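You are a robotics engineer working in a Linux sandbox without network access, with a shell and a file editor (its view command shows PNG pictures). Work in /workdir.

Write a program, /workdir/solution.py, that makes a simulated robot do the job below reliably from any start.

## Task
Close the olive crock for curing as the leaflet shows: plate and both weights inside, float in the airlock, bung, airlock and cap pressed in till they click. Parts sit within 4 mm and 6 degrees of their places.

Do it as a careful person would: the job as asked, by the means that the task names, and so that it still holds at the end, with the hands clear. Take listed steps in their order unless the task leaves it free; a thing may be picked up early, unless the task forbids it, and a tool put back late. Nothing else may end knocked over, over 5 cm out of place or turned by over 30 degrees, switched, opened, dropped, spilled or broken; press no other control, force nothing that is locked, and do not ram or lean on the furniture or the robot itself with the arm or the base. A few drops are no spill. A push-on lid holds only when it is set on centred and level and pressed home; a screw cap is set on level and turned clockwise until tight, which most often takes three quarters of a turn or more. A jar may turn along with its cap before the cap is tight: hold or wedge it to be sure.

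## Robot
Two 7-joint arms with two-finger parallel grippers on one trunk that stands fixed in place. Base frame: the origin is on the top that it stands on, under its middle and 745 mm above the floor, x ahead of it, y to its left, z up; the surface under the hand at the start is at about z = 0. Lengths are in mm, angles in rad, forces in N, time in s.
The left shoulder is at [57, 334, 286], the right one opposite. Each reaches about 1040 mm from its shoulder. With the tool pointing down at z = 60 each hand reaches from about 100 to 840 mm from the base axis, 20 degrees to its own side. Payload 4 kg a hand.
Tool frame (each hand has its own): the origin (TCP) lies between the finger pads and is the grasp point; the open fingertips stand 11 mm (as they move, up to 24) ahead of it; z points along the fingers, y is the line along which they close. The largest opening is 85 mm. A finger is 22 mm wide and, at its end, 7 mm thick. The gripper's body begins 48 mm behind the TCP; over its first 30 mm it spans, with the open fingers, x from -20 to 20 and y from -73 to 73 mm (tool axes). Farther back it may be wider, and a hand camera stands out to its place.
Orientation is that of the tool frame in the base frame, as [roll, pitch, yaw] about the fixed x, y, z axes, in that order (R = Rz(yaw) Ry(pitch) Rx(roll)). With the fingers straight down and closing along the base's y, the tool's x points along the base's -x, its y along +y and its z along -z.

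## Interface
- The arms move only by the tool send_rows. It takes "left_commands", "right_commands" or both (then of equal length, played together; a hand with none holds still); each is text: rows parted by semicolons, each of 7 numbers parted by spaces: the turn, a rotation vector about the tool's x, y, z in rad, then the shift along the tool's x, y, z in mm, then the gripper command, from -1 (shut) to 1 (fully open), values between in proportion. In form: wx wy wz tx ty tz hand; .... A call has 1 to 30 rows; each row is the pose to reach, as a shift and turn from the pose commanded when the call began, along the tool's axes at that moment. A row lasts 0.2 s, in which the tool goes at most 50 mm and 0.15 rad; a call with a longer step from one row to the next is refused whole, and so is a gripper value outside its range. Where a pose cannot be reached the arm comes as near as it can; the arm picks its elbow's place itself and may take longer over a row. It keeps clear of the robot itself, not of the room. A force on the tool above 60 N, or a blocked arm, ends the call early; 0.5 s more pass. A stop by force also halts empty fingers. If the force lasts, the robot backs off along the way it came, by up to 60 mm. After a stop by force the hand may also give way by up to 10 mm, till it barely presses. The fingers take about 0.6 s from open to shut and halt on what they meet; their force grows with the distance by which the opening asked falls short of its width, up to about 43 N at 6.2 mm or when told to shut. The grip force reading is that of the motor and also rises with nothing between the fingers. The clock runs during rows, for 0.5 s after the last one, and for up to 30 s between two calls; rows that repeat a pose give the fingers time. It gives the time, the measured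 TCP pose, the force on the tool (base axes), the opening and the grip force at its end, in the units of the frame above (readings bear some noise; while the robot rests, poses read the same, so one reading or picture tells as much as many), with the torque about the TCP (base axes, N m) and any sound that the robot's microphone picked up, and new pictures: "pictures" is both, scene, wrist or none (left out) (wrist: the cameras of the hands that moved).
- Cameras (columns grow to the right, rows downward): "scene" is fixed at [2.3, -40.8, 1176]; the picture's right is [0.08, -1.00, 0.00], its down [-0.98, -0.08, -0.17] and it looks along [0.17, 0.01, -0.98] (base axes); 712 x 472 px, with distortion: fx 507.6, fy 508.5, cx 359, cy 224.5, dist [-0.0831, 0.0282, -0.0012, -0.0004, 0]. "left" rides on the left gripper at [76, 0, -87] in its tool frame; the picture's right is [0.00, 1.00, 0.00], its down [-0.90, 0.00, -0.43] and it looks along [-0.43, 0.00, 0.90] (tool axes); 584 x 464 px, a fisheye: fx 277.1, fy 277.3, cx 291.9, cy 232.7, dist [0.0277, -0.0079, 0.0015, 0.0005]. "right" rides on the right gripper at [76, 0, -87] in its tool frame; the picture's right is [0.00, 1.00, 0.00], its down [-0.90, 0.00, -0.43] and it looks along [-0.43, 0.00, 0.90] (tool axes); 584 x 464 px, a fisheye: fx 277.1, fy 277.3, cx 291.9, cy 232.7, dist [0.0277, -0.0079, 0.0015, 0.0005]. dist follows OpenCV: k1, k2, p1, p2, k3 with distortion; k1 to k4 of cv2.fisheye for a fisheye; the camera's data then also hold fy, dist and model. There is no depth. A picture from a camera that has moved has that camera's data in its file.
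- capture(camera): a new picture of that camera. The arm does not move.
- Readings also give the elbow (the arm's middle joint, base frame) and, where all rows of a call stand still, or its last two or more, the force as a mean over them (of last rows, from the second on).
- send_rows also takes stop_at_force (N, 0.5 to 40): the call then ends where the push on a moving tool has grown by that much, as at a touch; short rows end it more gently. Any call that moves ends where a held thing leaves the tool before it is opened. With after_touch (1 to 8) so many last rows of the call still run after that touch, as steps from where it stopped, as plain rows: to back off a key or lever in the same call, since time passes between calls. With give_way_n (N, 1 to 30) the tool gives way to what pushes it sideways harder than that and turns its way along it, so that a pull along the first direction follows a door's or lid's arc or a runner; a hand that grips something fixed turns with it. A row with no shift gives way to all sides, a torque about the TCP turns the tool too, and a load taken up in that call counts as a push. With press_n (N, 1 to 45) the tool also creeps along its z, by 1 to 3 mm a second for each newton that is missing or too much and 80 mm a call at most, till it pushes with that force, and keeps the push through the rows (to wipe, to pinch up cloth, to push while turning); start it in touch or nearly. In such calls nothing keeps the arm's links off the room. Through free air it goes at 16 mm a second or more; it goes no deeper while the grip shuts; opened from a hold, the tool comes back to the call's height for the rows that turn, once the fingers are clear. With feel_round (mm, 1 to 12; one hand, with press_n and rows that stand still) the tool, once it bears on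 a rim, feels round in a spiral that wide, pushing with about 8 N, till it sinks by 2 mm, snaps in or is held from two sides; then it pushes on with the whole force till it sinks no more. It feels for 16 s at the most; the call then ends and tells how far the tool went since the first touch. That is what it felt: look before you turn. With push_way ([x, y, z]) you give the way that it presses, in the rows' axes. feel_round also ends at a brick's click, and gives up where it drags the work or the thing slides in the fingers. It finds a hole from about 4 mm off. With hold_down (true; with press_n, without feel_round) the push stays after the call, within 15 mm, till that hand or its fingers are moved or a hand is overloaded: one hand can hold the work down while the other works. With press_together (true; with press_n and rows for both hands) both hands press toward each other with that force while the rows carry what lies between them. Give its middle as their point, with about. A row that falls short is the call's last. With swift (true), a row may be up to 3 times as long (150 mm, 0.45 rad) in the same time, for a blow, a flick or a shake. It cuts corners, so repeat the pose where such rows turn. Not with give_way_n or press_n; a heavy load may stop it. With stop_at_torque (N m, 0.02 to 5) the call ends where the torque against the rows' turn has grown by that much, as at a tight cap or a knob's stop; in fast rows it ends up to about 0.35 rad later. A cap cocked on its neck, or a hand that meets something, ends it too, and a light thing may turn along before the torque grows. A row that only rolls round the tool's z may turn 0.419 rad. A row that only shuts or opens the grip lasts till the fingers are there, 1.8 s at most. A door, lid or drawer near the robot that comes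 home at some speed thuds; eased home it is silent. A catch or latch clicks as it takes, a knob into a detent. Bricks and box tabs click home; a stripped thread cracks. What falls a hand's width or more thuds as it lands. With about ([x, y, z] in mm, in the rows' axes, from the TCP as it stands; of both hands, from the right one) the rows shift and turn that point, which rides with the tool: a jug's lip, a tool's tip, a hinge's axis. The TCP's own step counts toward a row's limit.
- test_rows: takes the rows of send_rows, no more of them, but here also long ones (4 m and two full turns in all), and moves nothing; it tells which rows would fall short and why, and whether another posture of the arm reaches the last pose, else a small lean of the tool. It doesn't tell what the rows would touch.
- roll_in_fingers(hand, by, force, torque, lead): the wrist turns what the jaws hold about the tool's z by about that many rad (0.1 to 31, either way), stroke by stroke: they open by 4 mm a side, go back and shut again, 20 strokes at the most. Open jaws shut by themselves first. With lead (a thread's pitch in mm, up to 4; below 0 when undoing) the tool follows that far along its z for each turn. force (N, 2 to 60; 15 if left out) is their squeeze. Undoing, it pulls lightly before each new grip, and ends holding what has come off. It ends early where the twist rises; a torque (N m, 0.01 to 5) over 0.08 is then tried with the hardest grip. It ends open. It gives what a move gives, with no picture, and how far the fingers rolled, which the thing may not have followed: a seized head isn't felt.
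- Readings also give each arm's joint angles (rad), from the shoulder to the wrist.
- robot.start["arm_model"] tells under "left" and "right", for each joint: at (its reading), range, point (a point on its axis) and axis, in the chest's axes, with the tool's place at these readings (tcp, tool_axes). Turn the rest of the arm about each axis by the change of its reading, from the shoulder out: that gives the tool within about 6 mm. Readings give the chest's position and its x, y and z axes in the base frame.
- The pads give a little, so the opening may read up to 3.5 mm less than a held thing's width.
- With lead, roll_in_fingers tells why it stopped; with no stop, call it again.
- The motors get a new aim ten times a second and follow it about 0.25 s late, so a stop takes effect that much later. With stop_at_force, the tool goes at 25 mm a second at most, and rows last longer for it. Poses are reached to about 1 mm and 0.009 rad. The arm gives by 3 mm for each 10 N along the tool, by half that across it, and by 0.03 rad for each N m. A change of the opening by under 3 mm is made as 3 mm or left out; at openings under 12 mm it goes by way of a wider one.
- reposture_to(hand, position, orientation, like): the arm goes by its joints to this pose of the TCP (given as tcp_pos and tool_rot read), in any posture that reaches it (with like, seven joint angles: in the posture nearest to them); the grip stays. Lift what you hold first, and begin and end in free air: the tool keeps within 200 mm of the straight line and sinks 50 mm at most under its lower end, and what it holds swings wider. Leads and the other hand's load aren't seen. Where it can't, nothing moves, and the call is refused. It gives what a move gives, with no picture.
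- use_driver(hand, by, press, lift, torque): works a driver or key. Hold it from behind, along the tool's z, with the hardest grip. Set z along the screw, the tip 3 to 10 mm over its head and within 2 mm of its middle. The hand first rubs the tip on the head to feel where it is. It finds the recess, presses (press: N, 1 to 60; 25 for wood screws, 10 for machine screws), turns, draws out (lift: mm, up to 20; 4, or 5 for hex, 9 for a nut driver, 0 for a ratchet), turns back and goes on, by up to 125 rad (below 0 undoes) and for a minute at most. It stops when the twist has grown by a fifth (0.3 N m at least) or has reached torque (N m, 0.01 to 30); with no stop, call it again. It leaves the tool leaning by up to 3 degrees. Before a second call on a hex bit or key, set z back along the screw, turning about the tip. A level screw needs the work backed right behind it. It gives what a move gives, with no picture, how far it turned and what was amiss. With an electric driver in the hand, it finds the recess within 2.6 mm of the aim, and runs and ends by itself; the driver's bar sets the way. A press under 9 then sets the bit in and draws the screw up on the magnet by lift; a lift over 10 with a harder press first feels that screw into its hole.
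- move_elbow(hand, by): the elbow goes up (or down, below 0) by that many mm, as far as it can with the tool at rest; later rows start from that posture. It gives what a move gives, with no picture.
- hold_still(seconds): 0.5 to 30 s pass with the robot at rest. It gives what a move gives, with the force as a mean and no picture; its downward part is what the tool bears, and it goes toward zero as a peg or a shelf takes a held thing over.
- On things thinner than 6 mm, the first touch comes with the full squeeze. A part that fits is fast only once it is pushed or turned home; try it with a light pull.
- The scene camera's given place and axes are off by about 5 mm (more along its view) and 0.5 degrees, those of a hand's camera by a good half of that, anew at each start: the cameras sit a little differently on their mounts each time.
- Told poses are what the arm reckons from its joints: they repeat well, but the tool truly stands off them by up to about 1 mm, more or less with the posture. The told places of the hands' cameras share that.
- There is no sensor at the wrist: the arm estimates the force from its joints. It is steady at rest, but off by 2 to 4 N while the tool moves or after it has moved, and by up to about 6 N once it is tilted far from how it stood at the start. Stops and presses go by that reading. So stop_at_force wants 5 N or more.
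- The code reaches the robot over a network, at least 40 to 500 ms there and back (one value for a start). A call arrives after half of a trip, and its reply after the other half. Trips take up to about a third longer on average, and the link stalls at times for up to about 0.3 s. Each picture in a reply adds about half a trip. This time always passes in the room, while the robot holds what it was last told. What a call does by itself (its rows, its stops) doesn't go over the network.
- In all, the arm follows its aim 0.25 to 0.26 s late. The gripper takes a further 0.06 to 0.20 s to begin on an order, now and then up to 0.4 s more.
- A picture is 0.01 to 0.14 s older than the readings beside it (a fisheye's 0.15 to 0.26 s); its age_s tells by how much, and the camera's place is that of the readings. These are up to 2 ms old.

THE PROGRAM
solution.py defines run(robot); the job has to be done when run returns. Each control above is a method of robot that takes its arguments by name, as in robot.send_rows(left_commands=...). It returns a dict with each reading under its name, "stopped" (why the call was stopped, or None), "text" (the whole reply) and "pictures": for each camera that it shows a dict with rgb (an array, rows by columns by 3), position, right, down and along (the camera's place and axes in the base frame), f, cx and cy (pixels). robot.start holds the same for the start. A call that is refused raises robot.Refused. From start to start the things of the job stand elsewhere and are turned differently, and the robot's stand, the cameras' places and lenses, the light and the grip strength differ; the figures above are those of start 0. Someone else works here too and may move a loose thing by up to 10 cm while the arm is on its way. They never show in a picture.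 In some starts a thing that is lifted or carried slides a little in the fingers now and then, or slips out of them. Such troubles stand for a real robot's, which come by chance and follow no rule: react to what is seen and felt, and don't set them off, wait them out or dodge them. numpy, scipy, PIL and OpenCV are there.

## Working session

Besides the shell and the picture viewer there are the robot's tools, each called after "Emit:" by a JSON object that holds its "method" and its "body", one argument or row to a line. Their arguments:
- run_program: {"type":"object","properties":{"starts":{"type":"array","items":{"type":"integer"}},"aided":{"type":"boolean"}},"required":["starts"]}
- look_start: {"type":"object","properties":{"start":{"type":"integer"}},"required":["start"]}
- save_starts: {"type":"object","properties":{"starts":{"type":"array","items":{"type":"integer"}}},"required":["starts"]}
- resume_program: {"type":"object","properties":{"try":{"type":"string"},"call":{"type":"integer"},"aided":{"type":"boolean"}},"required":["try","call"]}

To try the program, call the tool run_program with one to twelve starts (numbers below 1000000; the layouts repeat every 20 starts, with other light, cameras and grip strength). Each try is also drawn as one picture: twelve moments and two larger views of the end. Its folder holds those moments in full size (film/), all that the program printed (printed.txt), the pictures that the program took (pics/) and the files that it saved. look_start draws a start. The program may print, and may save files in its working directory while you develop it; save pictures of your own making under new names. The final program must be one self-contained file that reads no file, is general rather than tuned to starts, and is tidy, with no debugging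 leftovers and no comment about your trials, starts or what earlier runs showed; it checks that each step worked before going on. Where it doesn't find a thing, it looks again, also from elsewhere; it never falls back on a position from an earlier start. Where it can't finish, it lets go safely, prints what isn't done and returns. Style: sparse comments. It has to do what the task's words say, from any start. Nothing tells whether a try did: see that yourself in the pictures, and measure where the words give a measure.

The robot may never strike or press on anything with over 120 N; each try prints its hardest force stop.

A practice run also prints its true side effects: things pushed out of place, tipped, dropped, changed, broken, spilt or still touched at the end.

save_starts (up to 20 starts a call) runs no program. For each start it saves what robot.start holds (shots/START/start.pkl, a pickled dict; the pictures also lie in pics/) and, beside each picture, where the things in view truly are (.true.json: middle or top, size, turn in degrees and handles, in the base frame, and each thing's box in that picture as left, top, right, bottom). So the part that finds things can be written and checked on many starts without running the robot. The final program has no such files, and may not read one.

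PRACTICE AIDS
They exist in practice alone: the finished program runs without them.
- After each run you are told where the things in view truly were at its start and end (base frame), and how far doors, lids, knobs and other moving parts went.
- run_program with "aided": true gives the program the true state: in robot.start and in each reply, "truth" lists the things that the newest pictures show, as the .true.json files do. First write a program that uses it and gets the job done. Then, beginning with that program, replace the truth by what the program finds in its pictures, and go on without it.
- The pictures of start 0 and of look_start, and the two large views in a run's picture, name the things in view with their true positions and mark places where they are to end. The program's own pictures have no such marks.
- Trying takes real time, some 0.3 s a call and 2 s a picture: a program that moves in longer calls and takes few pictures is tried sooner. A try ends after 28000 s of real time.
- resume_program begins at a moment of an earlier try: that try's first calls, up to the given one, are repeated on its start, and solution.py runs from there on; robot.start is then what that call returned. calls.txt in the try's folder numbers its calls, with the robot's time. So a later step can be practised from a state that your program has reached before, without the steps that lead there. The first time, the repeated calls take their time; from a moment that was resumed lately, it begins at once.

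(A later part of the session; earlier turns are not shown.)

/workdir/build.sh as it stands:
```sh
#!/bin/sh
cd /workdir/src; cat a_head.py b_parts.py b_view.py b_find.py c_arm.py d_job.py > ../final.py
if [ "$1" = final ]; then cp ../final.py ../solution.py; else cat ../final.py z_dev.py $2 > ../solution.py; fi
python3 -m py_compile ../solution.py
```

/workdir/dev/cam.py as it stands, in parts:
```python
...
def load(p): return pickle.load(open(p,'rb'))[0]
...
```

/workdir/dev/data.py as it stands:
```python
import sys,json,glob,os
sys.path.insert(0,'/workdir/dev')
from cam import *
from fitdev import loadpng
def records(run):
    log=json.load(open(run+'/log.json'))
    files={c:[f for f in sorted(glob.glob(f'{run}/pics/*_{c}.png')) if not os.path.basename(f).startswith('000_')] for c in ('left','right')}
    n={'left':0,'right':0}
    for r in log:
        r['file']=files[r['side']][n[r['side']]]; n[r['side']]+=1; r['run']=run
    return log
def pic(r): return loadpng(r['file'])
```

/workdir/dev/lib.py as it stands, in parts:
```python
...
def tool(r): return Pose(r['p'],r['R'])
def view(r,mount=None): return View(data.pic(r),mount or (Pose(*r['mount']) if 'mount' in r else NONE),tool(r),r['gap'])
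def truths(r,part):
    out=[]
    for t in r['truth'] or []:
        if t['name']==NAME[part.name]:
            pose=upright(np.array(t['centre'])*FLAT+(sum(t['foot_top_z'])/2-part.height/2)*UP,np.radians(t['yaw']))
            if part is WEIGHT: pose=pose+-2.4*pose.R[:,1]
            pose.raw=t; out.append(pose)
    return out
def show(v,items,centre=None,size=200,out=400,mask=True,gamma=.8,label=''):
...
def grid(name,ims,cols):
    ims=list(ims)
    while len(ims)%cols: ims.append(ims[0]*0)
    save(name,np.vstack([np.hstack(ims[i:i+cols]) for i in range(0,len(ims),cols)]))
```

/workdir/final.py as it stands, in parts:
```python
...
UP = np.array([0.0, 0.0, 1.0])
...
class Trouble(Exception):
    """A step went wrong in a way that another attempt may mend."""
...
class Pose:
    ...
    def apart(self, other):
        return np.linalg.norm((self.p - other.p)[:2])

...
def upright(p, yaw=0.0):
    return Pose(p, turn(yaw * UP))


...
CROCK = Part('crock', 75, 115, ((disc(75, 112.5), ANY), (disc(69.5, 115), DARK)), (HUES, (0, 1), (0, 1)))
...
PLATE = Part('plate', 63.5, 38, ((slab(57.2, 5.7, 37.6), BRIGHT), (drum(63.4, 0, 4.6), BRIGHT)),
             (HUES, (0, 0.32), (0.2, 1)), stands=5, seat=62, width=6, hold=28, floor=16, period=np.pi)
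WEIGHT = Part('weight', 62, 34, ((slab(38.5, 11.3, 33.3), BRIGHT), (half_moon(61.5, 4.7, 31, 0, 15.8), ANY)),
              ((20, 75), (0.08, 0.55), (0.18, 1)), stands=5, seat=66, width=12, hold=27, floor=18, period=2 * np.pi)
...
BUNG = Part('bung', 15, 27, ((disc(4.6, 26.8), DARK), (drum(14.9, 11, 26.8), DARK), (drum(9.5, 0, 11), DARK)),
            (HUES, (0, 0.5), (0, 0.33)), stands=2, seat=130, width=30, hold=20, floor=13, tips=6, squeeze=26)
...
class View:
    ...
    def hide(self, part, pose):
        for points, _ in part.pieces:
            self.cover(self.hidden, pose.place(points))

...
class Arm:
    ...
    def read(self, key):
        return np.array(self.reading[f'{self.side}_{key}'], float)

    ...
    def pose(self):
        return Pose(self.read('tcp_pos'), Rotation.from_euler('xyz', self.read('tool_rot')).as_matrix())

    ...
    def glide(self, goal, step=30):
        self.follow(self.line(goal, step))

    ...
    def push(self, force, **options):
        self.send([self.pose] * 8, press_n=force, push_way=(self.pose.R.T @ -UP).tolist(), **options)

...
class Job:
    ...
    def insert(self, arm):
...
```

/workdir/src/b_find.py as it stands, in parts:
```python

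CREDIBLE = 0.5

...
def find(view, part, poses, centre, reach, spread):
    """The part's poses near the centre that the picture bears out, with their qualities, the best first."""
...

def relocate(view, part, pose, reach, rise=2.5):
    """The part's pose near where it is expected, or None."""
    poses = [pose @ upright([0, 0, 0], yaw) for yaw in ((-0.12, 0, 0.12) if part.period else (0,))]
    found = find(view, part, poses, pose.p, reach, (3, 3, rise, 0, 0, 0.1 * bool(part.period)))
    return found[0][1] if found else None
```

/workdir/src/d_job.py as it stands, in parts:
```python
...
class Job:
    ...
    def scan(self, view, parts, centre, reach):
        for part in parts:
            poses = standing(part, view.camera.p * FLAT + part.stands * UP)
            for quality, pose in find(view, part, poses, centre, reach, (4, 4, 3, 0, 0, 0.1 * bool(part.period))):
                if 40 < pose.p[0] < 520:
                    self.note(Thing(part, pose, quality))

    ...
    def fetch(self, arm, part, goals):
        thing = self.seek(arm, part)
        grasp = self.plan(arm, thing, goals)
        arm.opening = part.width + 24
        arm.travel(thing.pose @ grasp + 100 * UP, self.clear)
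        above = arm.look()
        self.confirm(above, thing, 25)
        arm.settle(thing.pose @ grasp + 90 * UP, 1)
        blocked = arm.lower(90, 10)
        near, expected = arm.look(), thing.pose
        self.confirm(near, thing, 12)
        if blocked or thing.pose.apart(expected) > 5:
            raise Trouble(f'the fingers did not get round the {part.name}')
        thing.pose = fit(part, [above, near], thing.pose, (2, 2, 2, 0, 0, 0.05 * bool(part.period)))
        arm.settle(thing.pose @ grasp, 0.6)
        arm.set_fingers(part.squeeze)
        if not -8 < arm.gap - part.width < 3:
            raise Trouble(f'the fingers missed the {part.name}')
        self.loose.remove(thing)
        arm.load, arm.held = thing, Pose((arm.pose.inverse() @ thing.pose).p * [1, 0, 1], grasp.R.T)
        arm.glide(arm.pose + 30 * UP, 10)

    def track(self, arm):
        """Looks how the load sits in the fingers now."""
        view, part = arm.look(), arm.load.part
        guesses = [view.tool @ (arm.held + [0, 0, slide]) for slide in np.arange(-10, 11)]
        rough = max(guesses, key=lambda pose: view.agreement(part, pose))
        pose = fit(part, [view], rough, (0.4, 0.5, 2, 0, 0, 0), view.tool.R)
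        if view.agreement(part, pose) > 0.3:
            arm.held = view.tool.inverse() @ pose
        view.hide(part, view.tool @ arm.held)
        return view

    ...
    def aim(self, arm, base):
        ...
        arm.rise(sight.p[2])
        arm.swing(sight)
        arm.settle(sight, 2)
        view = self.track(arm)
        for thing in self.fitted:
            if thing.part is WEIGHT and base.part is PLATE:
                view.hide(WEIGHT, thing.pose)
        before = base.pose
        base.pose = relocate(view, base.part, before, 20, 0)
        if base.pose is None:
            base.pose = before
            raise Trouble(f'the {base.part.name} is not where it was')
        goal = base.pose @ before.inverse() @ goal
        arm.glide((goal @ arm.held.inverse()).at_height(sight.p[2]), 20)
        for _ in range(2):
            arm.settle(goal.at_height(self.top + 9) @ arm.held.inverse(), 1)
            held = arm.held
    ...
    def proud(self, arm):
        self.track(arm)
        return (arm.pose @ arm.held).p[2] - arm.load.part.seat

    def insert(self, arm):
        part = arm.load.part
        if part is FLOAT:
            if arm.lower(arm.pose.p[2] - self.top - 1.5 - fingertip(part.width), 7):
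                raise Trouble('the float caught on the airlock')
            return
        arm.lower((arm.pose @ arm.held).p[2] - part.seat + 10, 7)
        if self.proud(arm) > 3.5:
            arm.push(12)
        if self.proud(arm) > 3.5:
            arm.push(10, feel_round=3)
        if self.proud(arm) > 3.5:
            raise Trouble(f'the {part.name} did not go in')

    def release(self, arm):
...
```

```bash
cd /workdir; cut -c1-170 runs/014_start6/out.txt | grep -v "r25:\|r380" 
```

```text
  mount left [-0.02  2.92  3.98] [-0.11 -0.16 -0.17]
  57.9 PLAN plate at [317.0, 400.0, 5.0] lean 0 twist 1.89 room 61
    76.2 left {'stop_at_force': 10} p=[316.2, 399.7, 44.7] F=[-1.6, 2.0, 1.9] gap=29.7 
   find #7 plate r12: 0.85 [316.7, 399.5, 4.8] err=[0.7, -0.5, -0.2] yaw=-0.9
   held [0.1, -0.0, 40.0] gap 5.9 from [316.7, 399.6, 4.8] err=[0.7, -0.4, -0.2] yaw=-0.2
   track #8 [0.2, 0.5, 40.0] foot-seat 82.9 gap 5.9 err=[0.1, -0.4, -0.1] yaw=-0.3
   find #8 crock r20: 0.61 [406.0, -73.8, 0.0] err=[0.0, -0.8, 0.0]
   track #9 [0.3, 0.5, 39.9] foot-seat 61.9 gap 5.9 err=[-0.2, 0.3, -0.3] yaw=-0.3
    98.8 left {'stop_at_force': 7} p=[407.1, -74.4, 101.6] F=[-0.2, 0.4, 1.7] gap=5.9 ["stopped in row 15 (left hand): the force on the tool changed by as much as was ask
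   track #10 [0.1, 0.5, 40.0] foot-seat -0.4 gap 5.9 err=[-0.0, -0.2, -0.2] yaw=-0.3
   track #11 [0.0, 0.5, 40.0] foot-seat -0.4 gap 5.9 err=[-0.0, -0.1, -0.2] yaw=-0.3
   track #12 [0.0, 0.5, 40.1] foot-seat -0.5 gap 5.9 err=[-0.0, -0.1, -0.2] yaw=-0.3
   find #13 plate r12: 0.91 [407.0, -74.3, 62.0] err=[0.0, -0.3, 0.0] yaw=0.0
 105.5 DONE plate off [1.0, -0.5, 0.0]
 105.5 PLAN weight at [399.0, 258.0, 6.0] lean 0 twist 1.84 room 13
   117.9 left {'stop_at_force': 10} p=[394.0, 260.3, 44.9] F=[-2.6, 0.9, 1.1] gap=36.0 
   find #15 weight r12: 0.74 [393.4, 260.3, 4.2] err=[0.0, 0.2, -0.8] yaw=0.2
   held [-0.5, -0.0, 42.4] gap 11.9 from [393.5, 260.3, 4.0] err=[0.1, 0.2, -1.0] yaw=0.2
   track #16 [-0.2, 0.8, 42.6] foot-seat 78.4 gap 11.9 err=[0.5, 0.1, -1.1] yaw=0.0
   find #16 plate r20: 0.91 [407.2, -74.1, 62.0] err=[0.2, -0.1, 0.0] yaw=0.5
   track #17 [-0.2, 0.9, 42.4] foot-seat 57.6 gap 11.9 err=[0.2, 0.2, -1.2] yaw=-0.5
   139.1 left {'stop_at_force': 7} p=[386.2, -50.8, 107.5] F=[-1.2, 0.5, 0.0] gap=11.9 ["stopped in row 14 (left hand): the force on the tool changed by as much as was as
   track #18 [-0.4, 0.8, 42.6] foot-seat -1.1 gap 11.9 err=[0.7, 0.9, -1.1] yaw=-0.5
   track #19 [-0.6, 0.8, 42.9] foot-seat -1.4 gap 11.9 err=[0.9, 1.0, -1.2] yaw=-0.5
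   track #20 [-0.7, 0.8, 42.9] foot-seat -1.4 gap 11.9 err=[-0.1, 1.1, -1.2] yaw=-0.5
   find #21 weight r12: 0.67 [386.3, -51.5, 66.0] err=[-0.3, -0.7, 0.0] yaw=-0.1
 145.6 DONE weight off [0.5, -1.5, 0.0]
 145.6 PLAN weight at [286.0, 251.0, 4.0] lean -4 twist 2.05 room 66
   158.6 left {'stop_at_force': 10} p=[280.9, 253.6, 44.7] F=[0.5, 1.5, 0.8] gap=36.4 
   find #23 weight r12: 0.72 [281.3, 253.7, 4.1] err=[0.7, -0.2, -0.9] yaw=0.8
   held [1.7, -0.0, 42.5] gap 11.9 from [281.3, 253.7, 3.9] err=[0.7, -0.2, -1.1] yaw=0.6
   track #24 [1.6, -0.0, 42.5] foot-seat 78.7 gap 11.9 err=[0.6, -0.4, -1.0] yaw=-0.4
   find #24 plate r20: 0.73 [406.8, -74.0, 62.0] err=[-0.2, 0.0, 0.0] yaw=-6.1
   track #25 [1.6, -0.1, 43.0] foot-seat 57.0 gap 11.9 err=[1.0, -0.0, -1.5] yaw=-0.1
   182.4 left {'stop_at_force': 7} p=[423.7, -101.4, 107.8] F=[0.2, 0.9, -0.5] gap=11.9 ["stopped in row 14 (left hand): the force on the tool changed by as much as was a
   track #26 [2.1, -0.2, 42.5] foot-seat -0.7 gap 11.9 err=[0.4, -0.3, -0.9] yaw=-0.1
   track #27 [2.2, -0.1, 42.4] foot-seat -0.7 gap 11.9 err=[0.2, -0.4, -0.8] yaw=-0.1
   track #28 [2.3, -0.1, 42.3] foot-seat -0.6 gap 11.9 err=[0.2, -0.5, -0.6] yaw=-0.1
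   find #29 weight r12: 0.70 [423.9, -101.1, 66.0] err=[-0.7, -0.1, 0.0] yaw=-1.1
 188.8 DONE weight off [-1.3, -0.7, 0.0]
  mount right [-1.37 -0.88  0.14] [-0.21 -0.12  0.07]
 219.7 PLAN lid at [344.0, -303.0, 5.0] lean 0 twist 1.74 room 67
   237.9 right {'stop_at_force': 10} p=[344.7, -303.5, 46.5] F=[-0.6, -0.6, 0.4] gap=67.9 
   find #35 lid r12: 0.72 [344.3, -303.0, 5.9] err=[-0.7, 0.0, 0.9]
   held [0.6, 0.0, 41.5] gap 42.3 from [344.4, -303.1, 5.3] err=[-0.6, -0.1, 0.3]
   244.4 right  p=[344.2, -302.4, 186.5] F=[0.3, 0.2, -3.2] gap=0.0 ['stopped in row 4 (right hand): the held thing left the tool; the commanded pose is now the measured 
the right arm was stopped: stopped in row 4 (right hand): the held thing left the tool; the commanded pose is now the measured one
 250.1 PLAN lid at [345.0, -304.0, 3.0] lean 0 twist 1.74 room 64
   261.1 right {'stop_at_force': 10} p=[344.7, -303.2, 46.8] F=[0.8, -1.0, -0.3] gap=68.2 
   find #38 lid r12: 0.74 [344.8, -303.4, 5.5] err=[-0.2, -0.4, 0.5]
   held [-0.4, -0.0, 41.5] gap 42.3 from [344.6, -303.4, 5.3] err=[-0.4, -0.4, 0.3]
   track #39 [0.2, -0.1, 42.2] foot-seat 36.0 gap 42.3 err=[-1.0, 0.3, -0.2]
   find #39 crock r20: 0.51 [405.8, -72.3, 0.0] err=[-0.2, 0.7, 0.0]
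   track #40 [0.5, -0.2, 41.8] foot-seat 16.5 gap 42.3 err=[-0.5, 0.6, 0.5]
   277.9 right {'stop_at_force': 7} p=[405.1, -72.1, 149.9] F=[0.2, -0.8, -3.8] gap=42.3 ["stopped in row 5 (right hand): the force on the tool changed by as much as was 
   track #41 [0.7, -0.1, 41.6] foot-seat 0.3 gap 42.3 err=[-0.0, -0.2, 0.4]
   track #42 [0.7, -0.1, 41.5] foot-seat 0.4 gap 42.3 err=[-0.0, -0.3, 0.5]
   track #43 [0.7, -0.1, 41.6] foot-seat 0.3 gap 42.3 err=[-0.2, 0.6, 0.4]
   find #44 lid r12: 0.61 [404.8, -72.2, 108.0] err=[-0.2, -0.2, 0.0]
 284.3 DONE lid off [-1.0, 0.1, 0.0]
 284.3 PLAN bung at [123.0, -195.0, 0.0] lean -20 twist 2.79 room 56
   299.0 right {'stop_at_force': 10} p=[127.3, -188.2, 37.9] F=[-0.1, -0.8, -0.3] gap=53.9 
   find #46 bung r12: 0.70 [120.6, -193.3, -0.4] err=[-1.4, -0.3, -0.4]
   held [6.9, 0.0, 39.0] gap 28.7 from [122.0, -192.4, 0.4] err=[0.0, 0.6, 0.4]
   track #47 [6.7, 0.4, 40.2] foot-seat 40.0 gap 28.7 err=[-1.2, -0.6, -0.6]
   find #47 lid r20: 0.67 [404.6, -71.9, 108.0] err=[-0.4, 0.1, 0.0]
   track #48 [6.4, -0.0, 40.4] foot-seat 19.4 gap 29.7 err=[-1.9, 0.1, 0.1]
   318.5 right {'stop_at_force': 7} p=[412.2, -71.1, 170.7] F=[-0.8, -1.5, 0.2] gap=30.1 ["stopped in row 5 (right hand): the force on the tool changed by as much as was 
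   track #49 [6.5, -0.0, 40.3] foot-seat 0.6 gap 30.1 err=[-2.3, 0.1, -0.5]
   track #50 [6.6, -0.1, 40.3] foot-seat 0.6 gap 30.1 err=[-2.3, 0.1, -0.5]
   track #51 [6.6, 0.0, 40.2] foot-seat 0.7 gap 30.1 err=[-2.2, 0.0, -0.4]
   328.9 right {'stop_at_force': 6} p=[405.2, -72.1, 182.7] F=[-0.6, -0.4, 0.6] gap=5.2 ["stopped in row 4 (right hand): the force on the tool changed by as much as was a
   331.1 right {'press_n': 15} p=[405.3, -72.0, 182.4] F=[-3.8, -3.0, 15.2] gap=4.5 
   333.4 right {'press_n': 25} p=[405.2, -72.1, 181.6] F=[-5.8, -4.7, 25.4] gap=5.2 ['heard: snap']
   find #52 bung r12: 0.77 [405.1, -72.1, 130.0] err=[0.1, -0.1, 0.0]
 338.6 DONE bung off [0.5, -0.1, 0.0]
 338.6 PLAN airlock at [441.0, -461.0, 8.0] lean 0 twist 1.64 room 43
   352.3 right {'stop_at_force': 10} p=[440.1, -457.7, 68.0] F=[1.3, -0.8, 0.9] gap=60.9 
   find #54 airlock r12: 0.90 [439.8, -457.5, 7.6] err=[-0.2, 0.5, 0.6]
   held [-0.0, -0.0, 60.2] gap 34.6 from [439.7, -457.7, 7.8] err=[-0.3, 0.3, 0.8]
   track #55 [-0.7, -0.2, 60.3] foot-seat 44.0 gap 34.6 err=[-0.5, 0.8, 0.7]
   find #55 bung r20: 0.79 [404.9, -72.0, 130.0] err=[-0.1, 0.0, 0.0]
   track #56 [-0.8, -0.3, 60.4] foot-seat 22.9 gap 34.6 err=[-0.8, 1.1, 0.9]
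   369.6 right {'stop_at_force': 7} p=[405.1, -73.0, 205.4] F=[-0.8, -0.6, 0.9] gap=34.6 ["stopped in row 6 (right hand): the force on the tool changed by as much as was 
   track #57 [-0.8, -0.3, 60.4] foot-seat 2.0 gap 34.6 err=[-0.9, 0.1, 0.3]
   track #58 [-0.7, -0.2, 60.4] foot-seat 2.0 gap 34.6 err=[-0.9, 0.0, 0.3]
   track #59 [-0.7, -0.2, 60.4] foot-seat 2.0 gap 34.6 err=[-0.9, 0.1, 0.3]
   379.4 right {'stop_at_force': 6} p=[405.1, -72.4, 230.7] F=[-0.9, -1.3, 0.3] gap=24.1 ["stopped in row 4 (right hand): the force on the tool changed by as much as was 
   381.7 right {'press_n': 15} p=[405.7, -72.0, 230.3] F=[-2.2, -2.7, 14.7] gap=24.1 
   383.9 right {'press_n': 25} p=[405.7, -71.6, 229.0] F=[-3.2, -5.6, 25.1] gap=24.8 ['heard: snap']
   find #60 airlock r12: 0.93 [404.6, -72.3, 143.0] err=[-0.4, -0.3, 0.0]
 389.1 DONE airlock off [-0.3, -0.3, 0.0]
 389.1 PLAN float at [343.0, -457.0, 3.0] lean 0 twist 1.73 room 73
   403.9 right {'stop_at_force': 10} p=[342.5, -451.5, 53.0] F=[-0.5, -0.9, 0.7] gap=45.5 
   find #62 float r12: 0.94 [342.5, -452.3, 4.6] err=[-0.5, 0.7, -0.4]
   held [0.4, 0.0, 49.5] gap 20.6 from [342.5, -452.4, 4.7] err=[-0.5, 0.6, -0.3]
   track #63 [0.5, -0.1, 49.4] foot-seat 75.4 gap 20.6 err=[-1.1, 0.0, -0.1]
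   find #63 airlock r20: 0.90 [404.5, -72.2, 143.0] err=[-0.5, -0.2, 0.0]
   track #64 [0.3, 0.0, 49.5] foot-seat 53.3 gap 20.6 err=[-1.2, -0.1, 0.0]
   422.9 right {'stop_at_force': 7} p=[404.2, -71.7, 229.9] F=[0.1, 0.0, -0.2] gap=20.6 
   find #65 float r12: 0.87 [403.8, -72.2, 160.0] err=[-1.2, -0.2, 0.0]
 428.1 DONE float off [-0.8, -0.0, 0.0]
 428.1 PLAN cap at [457.0, -373.0, 2.0] lean 0 twist 1.42 room 47
   441.2 right {'stop_at_force': 10} p=[454.9, -369.1, 28.5] F=[-0.1, 0.7, 0.7] gap=68.9 
   find #67 cap r12: 0.94 [454.3, -369.3, 5.0] err=[-0.7, 0.7, 0.0]
   held [-0.3, -0.0, 25.0] gap 43.0 from [454.3, -369.3, 5.1] err=[-0.7, 0.7, 0.1]
   track #68 [-0.4, -0.1, 25.3] foot-seat 37.3 gap 43.0 err=[-0.7, 0.6, 0.0]
   find #68 airlock r20: 0.94 [404.5, -72.4, 143.0] err=[-0.5, -0.4, 0.0]
   track #69 [-0.5, -0.0, 25.3] foot-seat 16.7 gap 43.0 err=[-1.2, 0.3, 0.0]
   463.4 right {'stop_at_force': 7} p=[405.0, -72.7, 222.6] F=[-0.6, -0.7, 1.2] gap=43.0 ["stopped in row 4 (right hand): the force on the tool changed by as much as was 
   track #70 [-0.5, -0.1, 25.3] foot-seat 0.3 gap 43.0 err=[-0.7, 1.1, -0.3]
   track #71 [-0.5, -0.1, 25.3] foot-seat 0.3 gap 43.0 err=[-0.7, 1.0, -0.2]
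   track #72 [-0.5, -0.1, 25.3] foot-seat 0.3 gap 43.0 err=[-0.7, 1.0, -0.2]
   473.0 right {'stop_at_force': 6} p=[405.3, -72.4, 237.2] F=[1.0, -1.4, 0.7] gap=13.6 ["stopped in row 4 (right hand): the force on the tool changed by as much as was a
   475.3 right {'press_n': 15} p=[405.6, -71.5, 236.9] F=[-0.5, -2.5, 15.0] gap=13.6 
   477.6 right {'press_n': 25} p=[405.6, -71.6, 235.9] F=[-2.2, -4.2, 24.6] gap=14.0 ['heard: snap']
   find #73 cap r12: 0.94 [404.4, -72.3, 197.0] err=[-0.6, -0.3, 0.0]
 482.7 DONE cap off [-0.1, 0.0, 0.0]
```

View /workdir/runs/014_start6/film.png

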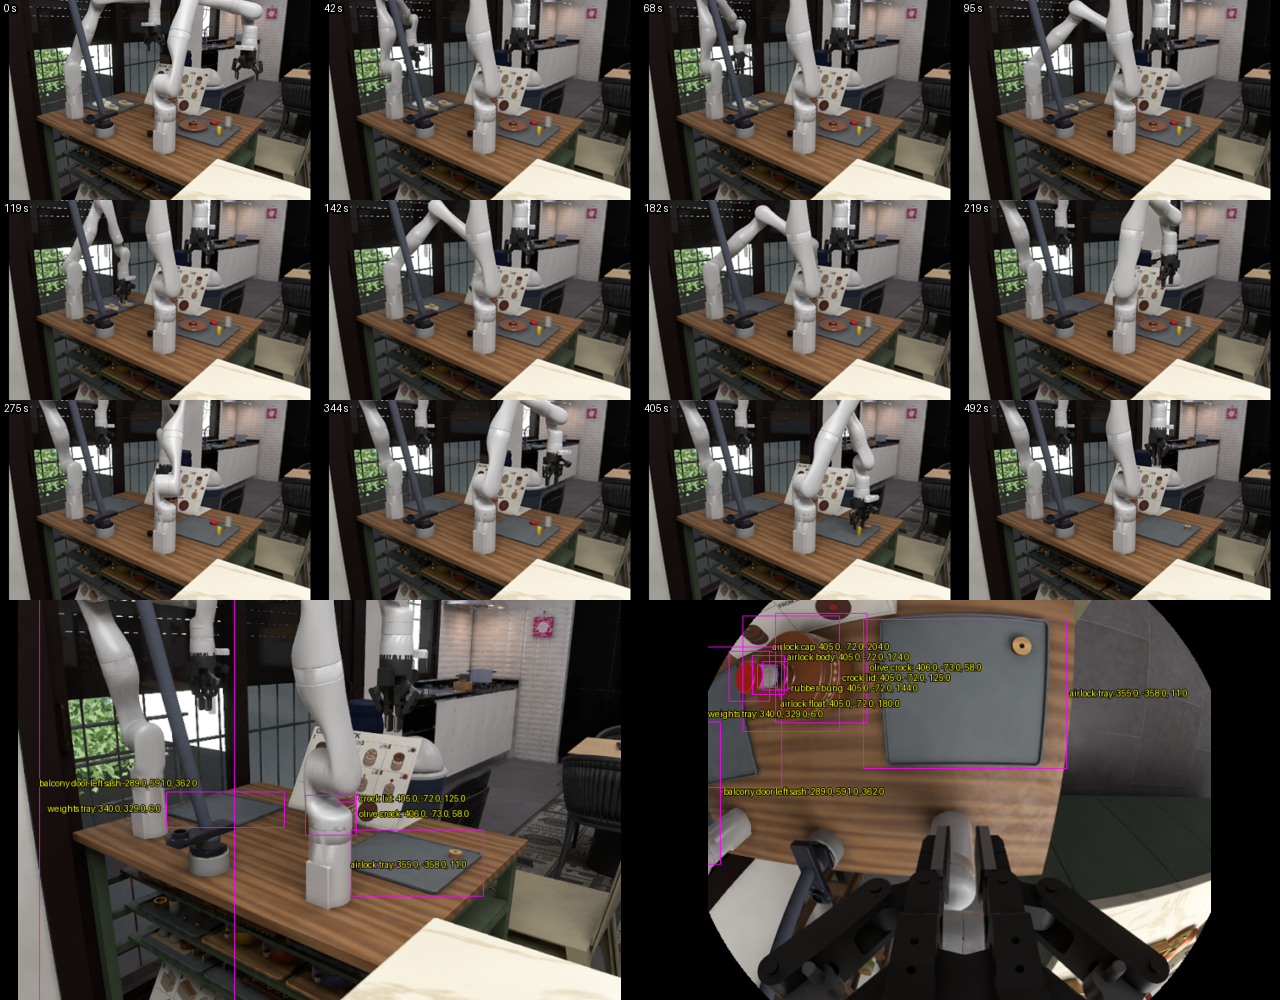

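```bash
cd /workdir; python3 - <<'E'
import json
d=json.load(open('shots/6/pics/000_scene.true.json'))
print({k:v for k,v in d.items() if k!='things'})
for t in d['things'][:4]: print(t)
E
ls start0 start0/pics runs/014_start6 runs/014_start6/film
```

```text
{'time_s': 0.0}
{'name': 'olive crock', 'centre': [406.0, -73.0, 58.0], 'size': [150.0, 150.0, 115.0], 'yaw': -100.0, 'tilt': 0, 'foot_top_z': [0.0, 115.0], 'box': [339, 228, 399, 277]}
{'name': 'pressing plate', 'centre': [316.0, 400.0, 24.0], 'size': [127.0, 127.0, 38.0], 'yaw': -57.0, 'tilt': 0, 'foot_top_z': [5.0, 43.0], 'box': [197, 232, 242, 251]}
{'name': 'half-moon weight', 'centre': [283.0, 254.0, 22.0], 'size': [124.0, 57.0, 34.0], 'yaw': -87.0, 'tilt': 0, 'foot_top_z': [5.0, 39.0], 'box': [225, 245, 259, 263]}
{'name': 'half-moon weight', 'centre': [391.0, 260.0, 22.0], 'size': [124.0, 57.0, 34.0], 'yaw': 93.0, 'tilt': 0, 'foot_top_z': [5.0, 39.0], 'box': [258, 235, 295, 252]}
runs/014_start6:
calls.txt
film
film.png
log.json
out.txt
pics
printed.txt
solution.py

runs/014_start6/film:
00_0s.png
01_42s.png
02_68s.png
03_95s.png
04_119s.png
05_142s.png
06_182s.png
07_219s.png
08_275s.png
09_344s.png
10_405s.png
11_492s.png

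start0:
pics

start0/pics:
000_left.json
000_left.png
000_right.json
000_right.png
000_scene.json
000_scene.png
```

```bash
cd /workdir; python3 - <<'E'
s=open('/workdir/src/b_find.py').read()
s=s[:s.index('def relocate(')]+'''def relocate(view, part, pose, reach, rise=2.5, swivel=0.1):
    """The part's pose near where it is expected, or None."""
    swivel *= bool(part.period)
    poses = [pose @ upright([0, 0, 0], yaw) for yaw in sorted({-swivel, 0, swivel})]
    found = find(view, part, poses, pose.p, reach, (3, 3, rise, 0, 0, swivel))
    return found[0][1] if found else None
'''
s=s.replace("CREDIBLE = 0.5","CREDIBLE = 0.42")
open('/workdir/src/b_find.py','w').write(s)
s=open('/workdir/src/d_job.py').read()
s=s.replace("relocate(view, base.part, before, 20, 0)","relocate(view, base.part, before, 20, 0, 0)")
s=s.replace("        arm.glide(arm.pose + 30 * UP, 10)\n\n    def track","        arm.taken = arm.held\n        arm.glide(arm.pose + 30 * UP, 10)\n\n    def track")
s=s.replace("(arm.held + [0, 0, slide]) for slide in np.arange(-10, 11)]","(arm.taken + [0, 0, slide]) for slide in np.arange(-12, 15)]")
s=s.replace('''        if self.proud(arm) > 3.5:
            arm.push(12)
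        if self.proud(arm) > 3.5:
            arm.push(10, feel_round=3)
        if self.proud(arm) > 3.5:
            raise Trouble(f'the {part.name} did not go in')
''','''        for help in ({}, {'feel_round': 3}, None):
            if self.proud(arm) < 3.5:
                return
            if help is not None:
                arm.push(10, **help)
        raise Trouble(f'the {part.name} did not go in')
''')
s=s.replace("if 40 < pose.p[0] < 520:","if quality > 0.5 and 40 < pose.p[0] < 520:")
open('/workdir/src/d_job.py','w').write(s)
E
./build.sh
```

```text
(no output)
```

Emit:
{"method": "run_program", "body": {
  "starts": [20,21,22,23,24,25],
  "aided": true
}}

```text
start 20: the program ran to its end; ended at 418 s after 203 calls; force stops 0; side effects: none; picture: runs/015_start20/film.png
truly, at the start (base frame, mm): olive crock middle [397.0, 109.0, 58.0], turned 21.0 degrees; pressing plate middle [321.0, 521.0, 24.0], turned -57.0 degrees; half-moon weight middle [255.0, 353.0, 22.0], turned 36.0 degrees; half-moon weight middle [394.0, 380.0, 22.0], turned 93.0 degrees; crock lid middle [344.0, -156.0, 22.0], turned -90.0 degrees; airlock float middle [340.0, -306.0, 25.0], turned -90.0 degrees; rubber bung middle [104.0, -129.0, 14.0], turned -127.0 degrees; airlock body middle [437.0, -311.0, 38.0], turned -90.0 degrees; airlock cap middle [453.0, -224.0, 13.0], turned -90.0 degrees; airlock tray middle [353.0, -211.0, 11.0], turned -90.0 degrees; olive crock leaflet middle [605.0, 127.0, 133.0], turned -90.0 degrees
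truly, at the end (base frame, mm): olive crock middle [397.0, 109.0, 58.0], turned 21.0 degrees; pressing plate middle [397.0, 109.0, 81.0], turned -123.0 degrees; half-moon weight middle [426.0, 90.0, 83.0], turned -123.0 degrees; half-moon weight middle [369.0, 129.0, 83.0], turned 57.0 degrees; crock lid middle [397.0, 110.0, 125.0], turned -67.0 degrees; airlock float middle [340.0, -306.0, 25.0], turned -90.0 degrees; rubber bung middle [137.0, -182.0, 15.0], turned -148.0 degrees; airlock body middle [437.0, -311.0, 38.0], turned -90.0 degrees; airlock cap middle [453.0, -224.0, 13.0], turned -90.0 degrees; airlock tray middle [353.0, -211.0, 11.0], turned -90.0 degrees; balcony door left sash middle [289.0, 741.0, 362.0], slid to 0.0 (shut 0.0, open 600.0); weights tray middle [344.0, 450.0, 6.0], turned -87.0 degrees
truly, parts that move: balcony door left sash slides from 0 (shut) to 600 (open) mm: 0 at the start, 0 to 0 on the way, 0 at the end
the fingers did not get round the weight
the bung is not where it was
the bung is not where it was
the bung is not where it was
the bung is not where it was
the bung is not where it was
the bung is not where it was
not done

start 21: the program ran to its end; ended at 94 s after 54 calls; force stops 0; side effects: crock grid is still touched; picture: runs/015_start21/film.png
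truly, at the start (base frame, mm): olive crock middle [375.0, 149.0, 58.0], turned 5.0 degrees; pressing plate middle [303.0, 569.0, 24.0], turned -60.0 degrees; half-moon weight middle [262.0, 425.0, 22.0], turned -90.0 degrees; half-moon weight middle [370.0, 426.0, 22.0], turned 90.0 degrees; crock lid middle [345.0, -153.0, 22.0], turned -90.0 degrees; airlock float middle [343.0, -303.0, 25.0], turned -90.0 degrees; rubber bung middle [115.0, -251.0, 14.0], turned 36.0 degrees; airlock body middle [440.0, -308.0, 38.0], turned -90.0 degrees; airlock cap middle [455.0, -220.0, 13.0], turned -90.0 degrees; olive crock leaflet middle [605.0, 127.0, 133.0], turned -90.0 degrees; airlock tray middle [355.0, -208.0, 11.0], turned -90.0 degrees; weights tray middle [323.0, 497.0, 6.0], turned -90.0 degrees
truly, at the end (base frame, mm): olive crock middle [375.0, 149.0, 58.0], turned 5.0 degrees; pressing plate middle [330.0, 74.0, 165.0], turned -118.0 degrees; half-moon weight middle [262.0, 425.0, 22.0], turned -90.0 degrees; half-moon weight middle [370.0, 426.0, 22.0], turned 90.0 degrees; crock lid middle [345.0, -153.0, 22.0], turned -90.0 degrees; airlock float middle [343.0, -303.0, 25.0], turned -90.0 degrees; rubber bung middle [115.0, -251.0, 14.0], turned 36.0 degrees; airlock body middle [440.0, -308.0, 38.0], turned -90.0 degrees; airlock cap middle [455.0, -220.0, 13.0], turned -90.0 degrees; olive crock leaflet middle [605.0, 127.0, 133.0], turned -90.0 degrees; airlock tray middle [355.0, -208.0, 11.0], turned -90.0 degrees
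truly, parts that move: balcony door left sash slides from 0 (shut) to 600 (open) mm: 0 at the start, 0 to 0 on the way, 0 at the end
the crock is not where it was
the crock is not where it was
the crock is not where it was
the crock is not where it was
the crock is not where it was
the crock is not where it was
not done

start 22: the program ran to its end; ended at 250 s after 139 calls; force stops 0; side effects: none; picture: runs/015_start22/film.png
truly, at the start (base frame, mm): olive crock middle [384.0, -27.0, 58.0], turned -96.0 degrees; pressing plate middle [328.0, 342.0, 24.0], turned -63.0 degrees; half-moon weight middle [283.0, 174.0, 22.0], turned -129.0 degrees; half-moon weight middle [386.0, 194.0, 22.0], turned 87.0 degrees; crock lid middle [345.0, -353.0, 22.0], turned -90.0 degrees; airlock float middle [343.0, -503.0, 25.0], turned -90.0 degrees; rubber bung middle [199.0, -483.0, 14.0], turned -32.0 degrees; airlock body middle [440.0, -508.0, 38.0], turned -90.0 degrees; airlock cap middle [455.0, -420.0, 13.0], turned -90.0 degrees; olive crock leaflet middle [605.0, -73.0, 133.0], turned -90.0 degrees; airlock tray middle [355.0, -408.0, 11.0], turned -90.0 degrees
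truly, at the end (base frame, mm): olive crock middle [384.0, -27.0, 58.0], turned -96.0 degrees; pressing plate middle [385.0, -26.0, 81.0], turned -138.0 degrees; half-moon weight middle [408.0, -49.0, 83.0], turned -139.0 degrees; half-moon weight middle [363.0, -1.0, 83.0], turned 42.0 degrees; crock lid middle [345.0, -353.0, 22.0], turned -90.0 degrees; airlock float middle [343.0, -503.0, 25.0], turned -90.0 degrees; rubber bung middle [199.0, -483.0, 14.0], turned -32.0 degrees; airlock body middle [440.0, -508.0, 38.0], turned -90.0 degrees; airlock cap middle [455.0, -420.0, 13.0], turned -90.0 degrees; olive crock leaflet middle [605.0, -73.0, 133.0], turned -90.0 degrees; airlock tray middle [355.0, -408.0, 11.0], turned -90.0 degrees; weights tray middle [344.0, 269.0, 6.0], turned -93.0 degrees
truly, parts that move: balcony door left sash slides from 0 (shut) to 600 (open) mm: 0 at the start, 0 to 0 on the way, 0 at the end
the crock is not where it was
the crock is not where it was
the crock is not where it was
the crock is not where it was
the crock is not where it was
the weight is not in its place
the weight is out of reach
the weight is out of reach
the weight is out of reach
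the weight is out of reach
the weight is out of reach
not done

start 23: the program ran to its end; ended at 462 s after 290 calls; force stops 0; side effects: none; picture: runs/015_start23/film.png
truly, at the start (base frame, mm): olive crock middle [409.0, 94.0, 58.0], turned -92.0 degrees; pressing plate middle [323.0, 530.0, 24.0], turned -57.0 degrees; half-moon weight middle [288.0, 384.0, 22.0], turned -87.0 degrees; half-moon weight middle [396.0, 390.0, 22.0], turned 93.0 degrees; crock lid middle [345.0, -153.0, 22.0], turned -90.0 degrees; airlock float middle [343.0, -303.0, 25.0], turned -90.0 degrees; rubber bung middle [95.0, -83.0, 14.0], turned -72.0 degrees; airlock body middle [440.0, -308.0, 38.0], turned -90.0 degrees; airlock cap middle [455.0, -220.0, 13.0], turned -90.0 degrees; airlock tray middle [355.0, -208.0, 11.0], turned -90.0 degrees; olive crock leaflet middle [610.0, 114.0, 133.0], turned -89.0 degrees; weights tray middle [346.0, 459.0, 6.0], turned -87.0 degrees
truly, at the end (base frame, mm): olive crock middle [409.0, 94.0, 58.0], turned -92.0 degrees; pressing plate middle [407.0, 93.0, 81.0], turned -124.0 degrees; half-moon weight middle [436.0, 75.0, 83.0], turned -124.0 degrees; half-moon weight middle [377.0, 112.0, 83.0], turned 56.0 degrees; crock lid middle [410.0, 95.0, 125.0], turned -69.0 degrees; airlock float middle [410.0, 94.0, 180.0], turned -47.0 degrees; rubber bung middle [410.0, 95.0, 144.0], turned -98.0 degrees; airlock body middle [410.0, 95.0, 174.0], turned -40.0 degrees; airlock cap middle [410.0, 95.0, 204.0], turned -55.0 degrees; balcony door left sash middle [289.0, 741.0, 362.0], slid to 0.0 (shut 0.0, open 600.0); weights tray middle [346.0, 459.0, 6.0], turned -87.0 degrees; airlock tray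 middle [355.0, -208.0, 11.0], turned -90.0 degrees
truly, parts that move: balcony door left sash slides from 0 (shut) to 600 (open) mm: 0 at the start, 0 to 0 on the way, 0 at the end
the plate is not where it was

start 24: the program ran to its end; ended at 609 s after 308 calls; force stops 0; side effects: none; picture: runs/015_start24/film.png
truly, at the start (base frame, mm): olive crock middle [387.0, -52.0, 58.0], turned -86.0 degrees; pressing plate middle [323.0, 414.0, 24.0], turned -60.0 degrees; half-moon weight middle [282.0, 270.0, 22.0], turned -90.0 degrees; half-moon weight middle [390.0, 271.0, 22.0], turned 90.0 degrees; crock lid middle [345.0, -303.0, 22.0], turned -90.0 degrees; airlock float middle [343.0, -453.0, 25.0], turned -90.0 degrees; rubber bung middle [146.0, -301.0, 14.0], turned -164.0 degrees; airlock body middle [440.0, -458.0, 38.0], turned -90.0 degrees; airlock cap middle [455.0, -370.0, 13.0], turned -90.0 degrees; olive crock leaflet middle [612.0, -10.0, 133.0], turned -90.0 degrees; airlock tray middle [355.0, -358.0, 11.0], turned -90.0 degrees
truly, at the end (base frame, mm): olive crock middle [387.0, -52.0, 58.0], turned -86.0 degrees; pressing plate middle [387.0, -52.0, 81.0], turned -139.0 degrees; half-moon weight middle [408.0, -79.0, 83.0], turned -139.0 degrees; half-moon weight middle [364.0, -27.0, 83.0], turned 41.0 degrees; crock lid middle [386.0, -52.0, 125.0], turned -50.0 degrees; airlock float middle [384.0, -52.0, 180.0], turned -15.0 degrees; rubber bung middle [386.0, -52.0, 144.0], turned -153.0 degrees; airlock body middle [386.0, -52.0, 174.0], turned -35.0 degrees; airlock cap middle [386.0, -52.0, 204.0], turned -53.0 degrees; balcony door left sash middle [289.0, 591.0, 362.0], slid to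 0.0 (shut 0.0, open 600.0); weights tray middle [344.0, 342.0, 6.0], turned -90.0 degrees; airlock tray middle [355.0, -358.0, 11.0], turned -90.0 degrees
truly, parts that move: balcony door left sash slides from 0 (shut) to 600 (open) mm: 0 at the start, 0 to 0 on the way, 0 at the end
the cap is not where it was

start 25: the program ran to its end; ended at 495 s after 296 calls; force stops 0; side effects: none; picture: runs/015_start25/film.png
truly, at the start (base frame, mm): olive crock middle [394.0, 73.0, 58.0], turned -91.0 degrees; pressing plate middle [327.0, 521.0, 24.0], turned -59.0 degrees; half-moon weight middle [266.0, 357.0, 22.0], turned 135.0 degrees; half-moon weight middle [395.0, 377.0, 22.0], turned 91.0 degrees; crock lid middle [345.0, -153.0, 22.0], turned -90.0 degrees; airlock float middle [343.0, -303.0, 25.0], turned -90.0 degrees; rubber bung middle [97.0, -149.0, 14.0], turned 110.0 degrees; airlock body middle [440.0, -308.0, 38.0], turned -90.0 degrees; airlock cap middle [455.0, -220.0, 13.0], turned -90.0 degrees; olive crock leaflet middle [605.0, 127.0, 133.0], turned -90.0 degrees; airlock tray middle [355.0, -208.0, 11.0], turned -90.0 degrees; weights tray middle [348.0, 449.0, 6.0], turned -89.0 degrees
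truly, at the end (base frame, mm): olive crock middle [394.0, 73.0, 58.0], turned -91.0 degrees; pressing plate middle [393.0, 72.0, 81.0], turned -128.0 degrees; half-moon weight middle [421.0, 50.0, 83.0], turned -128.0 degrees; half-moon weight middle [366.0, 92.0, 83.0], turned 52.0 degrees; crock lid middle [395.0, 73.0, 125.0], turned -70.0 degrees; airlock float middle [396.0, 71.0, 180.0], turned -48.0 degrees; rubber bung middle [395.0, 73.0, 144.0], turned 81.0 degrees; airlock body middle [395.0, 73.0, 174.0], turned -40.0 degrees; airlock cap middle [395.0, 73.0, 204.0], turned -54.0 degrees; weights tray middle [348.0, 449.0, 6.0], turned -89.0 degrees; balcony door left sash middle [289.0, 741.0, 362.0], slid to 0.0 (shut 0.0, open 600.0); airlock tray middle [355.0, -208.0, 11.0], turned -90.0 degrees
truly, parts that move: balcony door left sash slides from 0 (shut) to 600 (open) mm: 0 at the start, 0 to 0 on the way, 0 at the end; brown carton front bottom flap turns from 90 (shut) to 0 (open) degrees: 0 at the start, 0 to 0 on the way, 0 at the end
```

```bash
cd /workdir; grep -A12 -m1 "PLAN bung" runs/015_start20/out.txt | cut -c1-150; grep -h "crock r20" runs/015_*/out.txt | cut -c1-100 | tr '\n' ';'; grep -B3 "not in its place" runs/015_start22/out.txt | cut -c1-150; grep -B4 "did not get round" runs/015_start20/out.txt | cut -c1-250; grep -B4 "plate is not where" runs/015_start23/out.txt | cut -c1-150;  grep -B4 "cap is not where" runs/015_start24/out.txt | cut -c1-150
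```

```text
 294.4 PLAN bung at [109.0, -132.0, 2.0] lean -8 twist 2.91 room -13
   find #36 bung r25: 0.88 [103.7, -128.8, -1.0] err=[-0.3, 0.2, -1.0]
   309.9 right {'stop_at_force': 10} p=[104.6, -127.0, 36.5] F=[0.4, -0.7, 2.6] gap=54.0 
   find #37 bung r12: 
   find #37 bung r130: 
the bung is not where it was
   find #38 bung r380: 0.65 [139.5, -180.6, 1.2] err=[2.5, 1.4, -0.3] TILT=90
 320.9 PLAN bung at [139.0, -181.0, 1.0] lean -16 twist 3.46 room 24
   find #39 bung r25: 
   find #39 bung r130: 
the bung is not where it was
   find #40 bung r380: 0.62 [139.1, -180.8, 1.6] err=[2.1, 1.2, 0.1] TILT=90
 342.7 PLAN bung at [139.0, -181.0, 2.0] lean -16 twist 3.46 room 24
   find #8 crock r20: 0.48 [396.7, 109.5, 0.0] err=[-0.3, 0.5, 0.0];   find #32 crock r20: 0.46 [396.6, 110.2, 0.0] err=[-0.4, 1.2, 0.0];   find #8 crock r20: ;   find #9 crock r20: ;   find #10 crock r20: ;   find #11 crock r20: ;   find #12 crock r20: ;   find #13 crock r20: ;   find #8 crock r20: ;   find #9 crock r20: ;   find #10 crock r20: ;   find #11 crock r20: ;   find #12 crock r20: ;   find #13 crock r20: 0.47 [384.0, -26.7, 0.0] err=[-0.0, 0.3, 0.0];   find #10 crock r20: 0.59 [408.2, 93.9, 0.0] err=[-0.8, -0.1, 0.0];   find #32 crock r20: 0.45 [409.2, 93.3, 0.0] err=[0.2, -0.7, 0.0];   find #8 crock r20: 0.54 [385.9, -52.0, 0.0] err=[-1.1, -0.0, 0.0];   find #30 crock r20: 0.50 [386.8, -51.9, 0.0] err=[-0.2, 0.1, 0.0];   find #8 crock r20: 0.44 [392.7, 72.0, 0.0] err=[-1.3, -1.0, 0.0];   find #30 crock r20: 0.51 [394.0, 71.8, 0.0] err=[0.0, -1.2, 0.0];   234.8 left {'press_n': 10, 'feel_round': 3} p=[406.2, -47.5, 106.1] F=[-2.1, -1.2, 7.5] gap=12.0 ['the left tool went since the first touch: [0.0, 
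   track #29 [0.1, -0.1, 53.0] foot-seat -12.9 gap 12.0 err=[-0.1, 0.6, -12.8] yaw=-0.0
   find #30 weight r12: 0.77 [406.9, -46.6, 66.0] err=[0.5, 0.6, 0.0] yaw=0.2
the weight is not in its place
 153.1 PLAN weight at [256.0, 354.0, 2.0] lean -12 twist 3.51 room 65
   find #18 weight r25: 0.76 [254.6, 350.1, 1.1] err=[-1.8, -0.9, -3.9] yaw=-0.2
   169.4 left {'stop_at_force': 10} p=[258.5, 352.5, 45.7] F=[-0.4, 0.0, 1.5] gap=36.4 ["stopped in row 21 (left hand): the force on the tool changed by as much as was asked; the commanded pose now lies on the row's line, as far "]
   find #19 weight r12: 0.64 [255.2, 351.7, 2.9] err=[-1.2, 0.6, -2.1] yaw=-1.0
the fingers did not get round the weight
   find #6 plate r25: 0.90 [322.5, 530.9, 5.0] err=[-0.5, 0.9, 0.0] yaw=-0.1
    66.4 left {'stop_at_force': 10} p=[322.6, 531.1, 44.7] F=[0.8, -0.4, 1.5] gap=30.0 
   find #7 plate r12: 
   find #7 plate r130: 0.93 [392.9, 525.9, 4.5] err=[0.9, -0.1, -0.5] yaw=19.6
the plate is not where it was
   find #53 cap r25: 0.94 [454.2, -369.6, 3.9] err=[-0.8, 0.4, -1.1]
   529.0 right {'stop_at_force': 10} p=[453.9, -369.8, 28.7] F=[-0.5, 1.2, -1.9] gap=68.4 
   find #54 cap r12: 
   find #54 cap r130: 0.72 [439.0, -318.2, 5.4] err=[0.0, 0.8, 0.4]; 0.56 [439.0, -318.4, 5.6] err=[-0.0, 0.6, 0.6]
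the cap is not where it was
```

```bash
cd /workdir; grep -B16 "not in its place" runs/015_start22/out.txt | cut -c1-130 | head -14; cat > /tmp/t1.py <<'E'
import sys; sys.path.insert(0,'/workdir/dev')
from lib import *
ims=[]
log=data.records('runs/015_start20')
for i in (36,37,39):
    r=log[i]; v=view(r); print([t.raw for t in truths(r,BUNG)]); ims.append(show(v,[],centre=(292,232),size=464,out=440,label=f'20 #{i}'))
log=data.records('runs/015_start21'); r=log[8]; v=view(r); v.hide(PLATE,v.tool@Pose(*r['held'])); ims.append(show(v,[(CROCK,truths(r,CROCK)[0])],centre=(292,150),size=320,out=440,label='21'))
log=data.records('runs/015_start22'); r=log[8]; v=view(r); v.hide(PLATE,v.tool@Pose(*r['held'])); ims.append(show(v,[(CROCK,truths(r,CROCK)[0])],centre=(292,150),size=320,out=440,label='22'))
for i in (25,26,29):
    r=log[i]; v=view(r); ims.append(show(v,[(WEIGHT,min(truths(r,WEIGHT),key=lambda q:q.apart(v.tool)))],centre=(292,232),size=320,out=440,label=f'22 #{i}'))
grid('m',ims,4)
E
python3 /tmp/t1.py
```

```text
 167.8 DONE weight off [1.2, -1.4, 0.0]
 167.8 PLAN weight at [279.0, 170.0, 2.0] lean 0 twist 4.66 room 63
   find #23 weight r25: 0.87 [281.0, 175.1, 2.9] err=[-0.2, -0.5, -2.1] yaw=-0.3
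   188.1 left {'stop_at_force': 10} p=[281.4, 174.5, 44.7] F=[0.3, 0.8, 4.0] gap=36.4 
   find #24 weight r12: 0.71 [281.2, 175.4, 3.7] err=[0.1, -0.1, -1.3] yaw=-0.3
   held [-0.3, -0.0, 41.7] gap 12.0 from [281.2, 175.4, 3.6] err=[0.0, -0.1, -1.4] yaw=-0.3
   track #25 [-0.2, 0.7, 42.4] foot-seat 79.1 gap 12.0 err=[0.0, 0.2, -1.8] yaw=-0.0
   find #25 plate r20: 0.70 [384.6, -27.5, 62.0] err=[-0.4, 0.5, 0.0] yaw=-0.0
   track #26 [-0.3, 0.9, 41.9] foot-seat 58.6 gap 12.0 err=[0.8, -0.5, -1.8] yaw=-0.0
   214.6 left {'stop_at_force': 7} p=[405.9, -51.1, 106.5] F=[0.0, -0.1, 0.1] gap=12.0 ["stopped in row 14 (left hand): the force 
   track #27 [-0.1, 0.2, 29.0] foot-seat 11.5 gap 12.0 err=[-0.7, 0.5, 11.4] yaw=-0.1
   217.4 left {'press_n': 10} p=[406.3, -51.2, 106.3] F=[-1.4, 0.1, 7.7] gap=12.0 
   track #28 [-0.3, 0.2, 30.1] foot-seat 10.2 gap 12.0 err=[-0.5, 0.3, 10.0] yaw=-0.0
   234.8 left {'press_n': 10, 'feel_round': 3} p=[406.2, -47.5, 106.1] F=[-2.1, -1.2, 7.5] gap=12.0 ['the left tool went since the
[{'name': 'rubber bung', 'centre': [104.0, -129.0, 14.0], 'size': [30.0, 30.0, 27.0], 'yaw': -127.0, 'tilt': 0, 'foot_top_z': [0.0, 27.0]}]
[{'name': 'rubber bung', 'centre': [137.0, -182.0, 15.0], 'size': [30.0, 30.0, 27.0], 'yaw': -148.0, 'tilt': 90, 'foot_top_z': [-4.0, 34.0]}]
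[{'name': 'rubber bung', 'centre': [137.0, -182.0, 15.0], 'size': [30.0, 30.0, 27.0], 'yaw': -148.0, 'tilt': 90, 'foot_top_z': [-4.0, 34.0]}]
```

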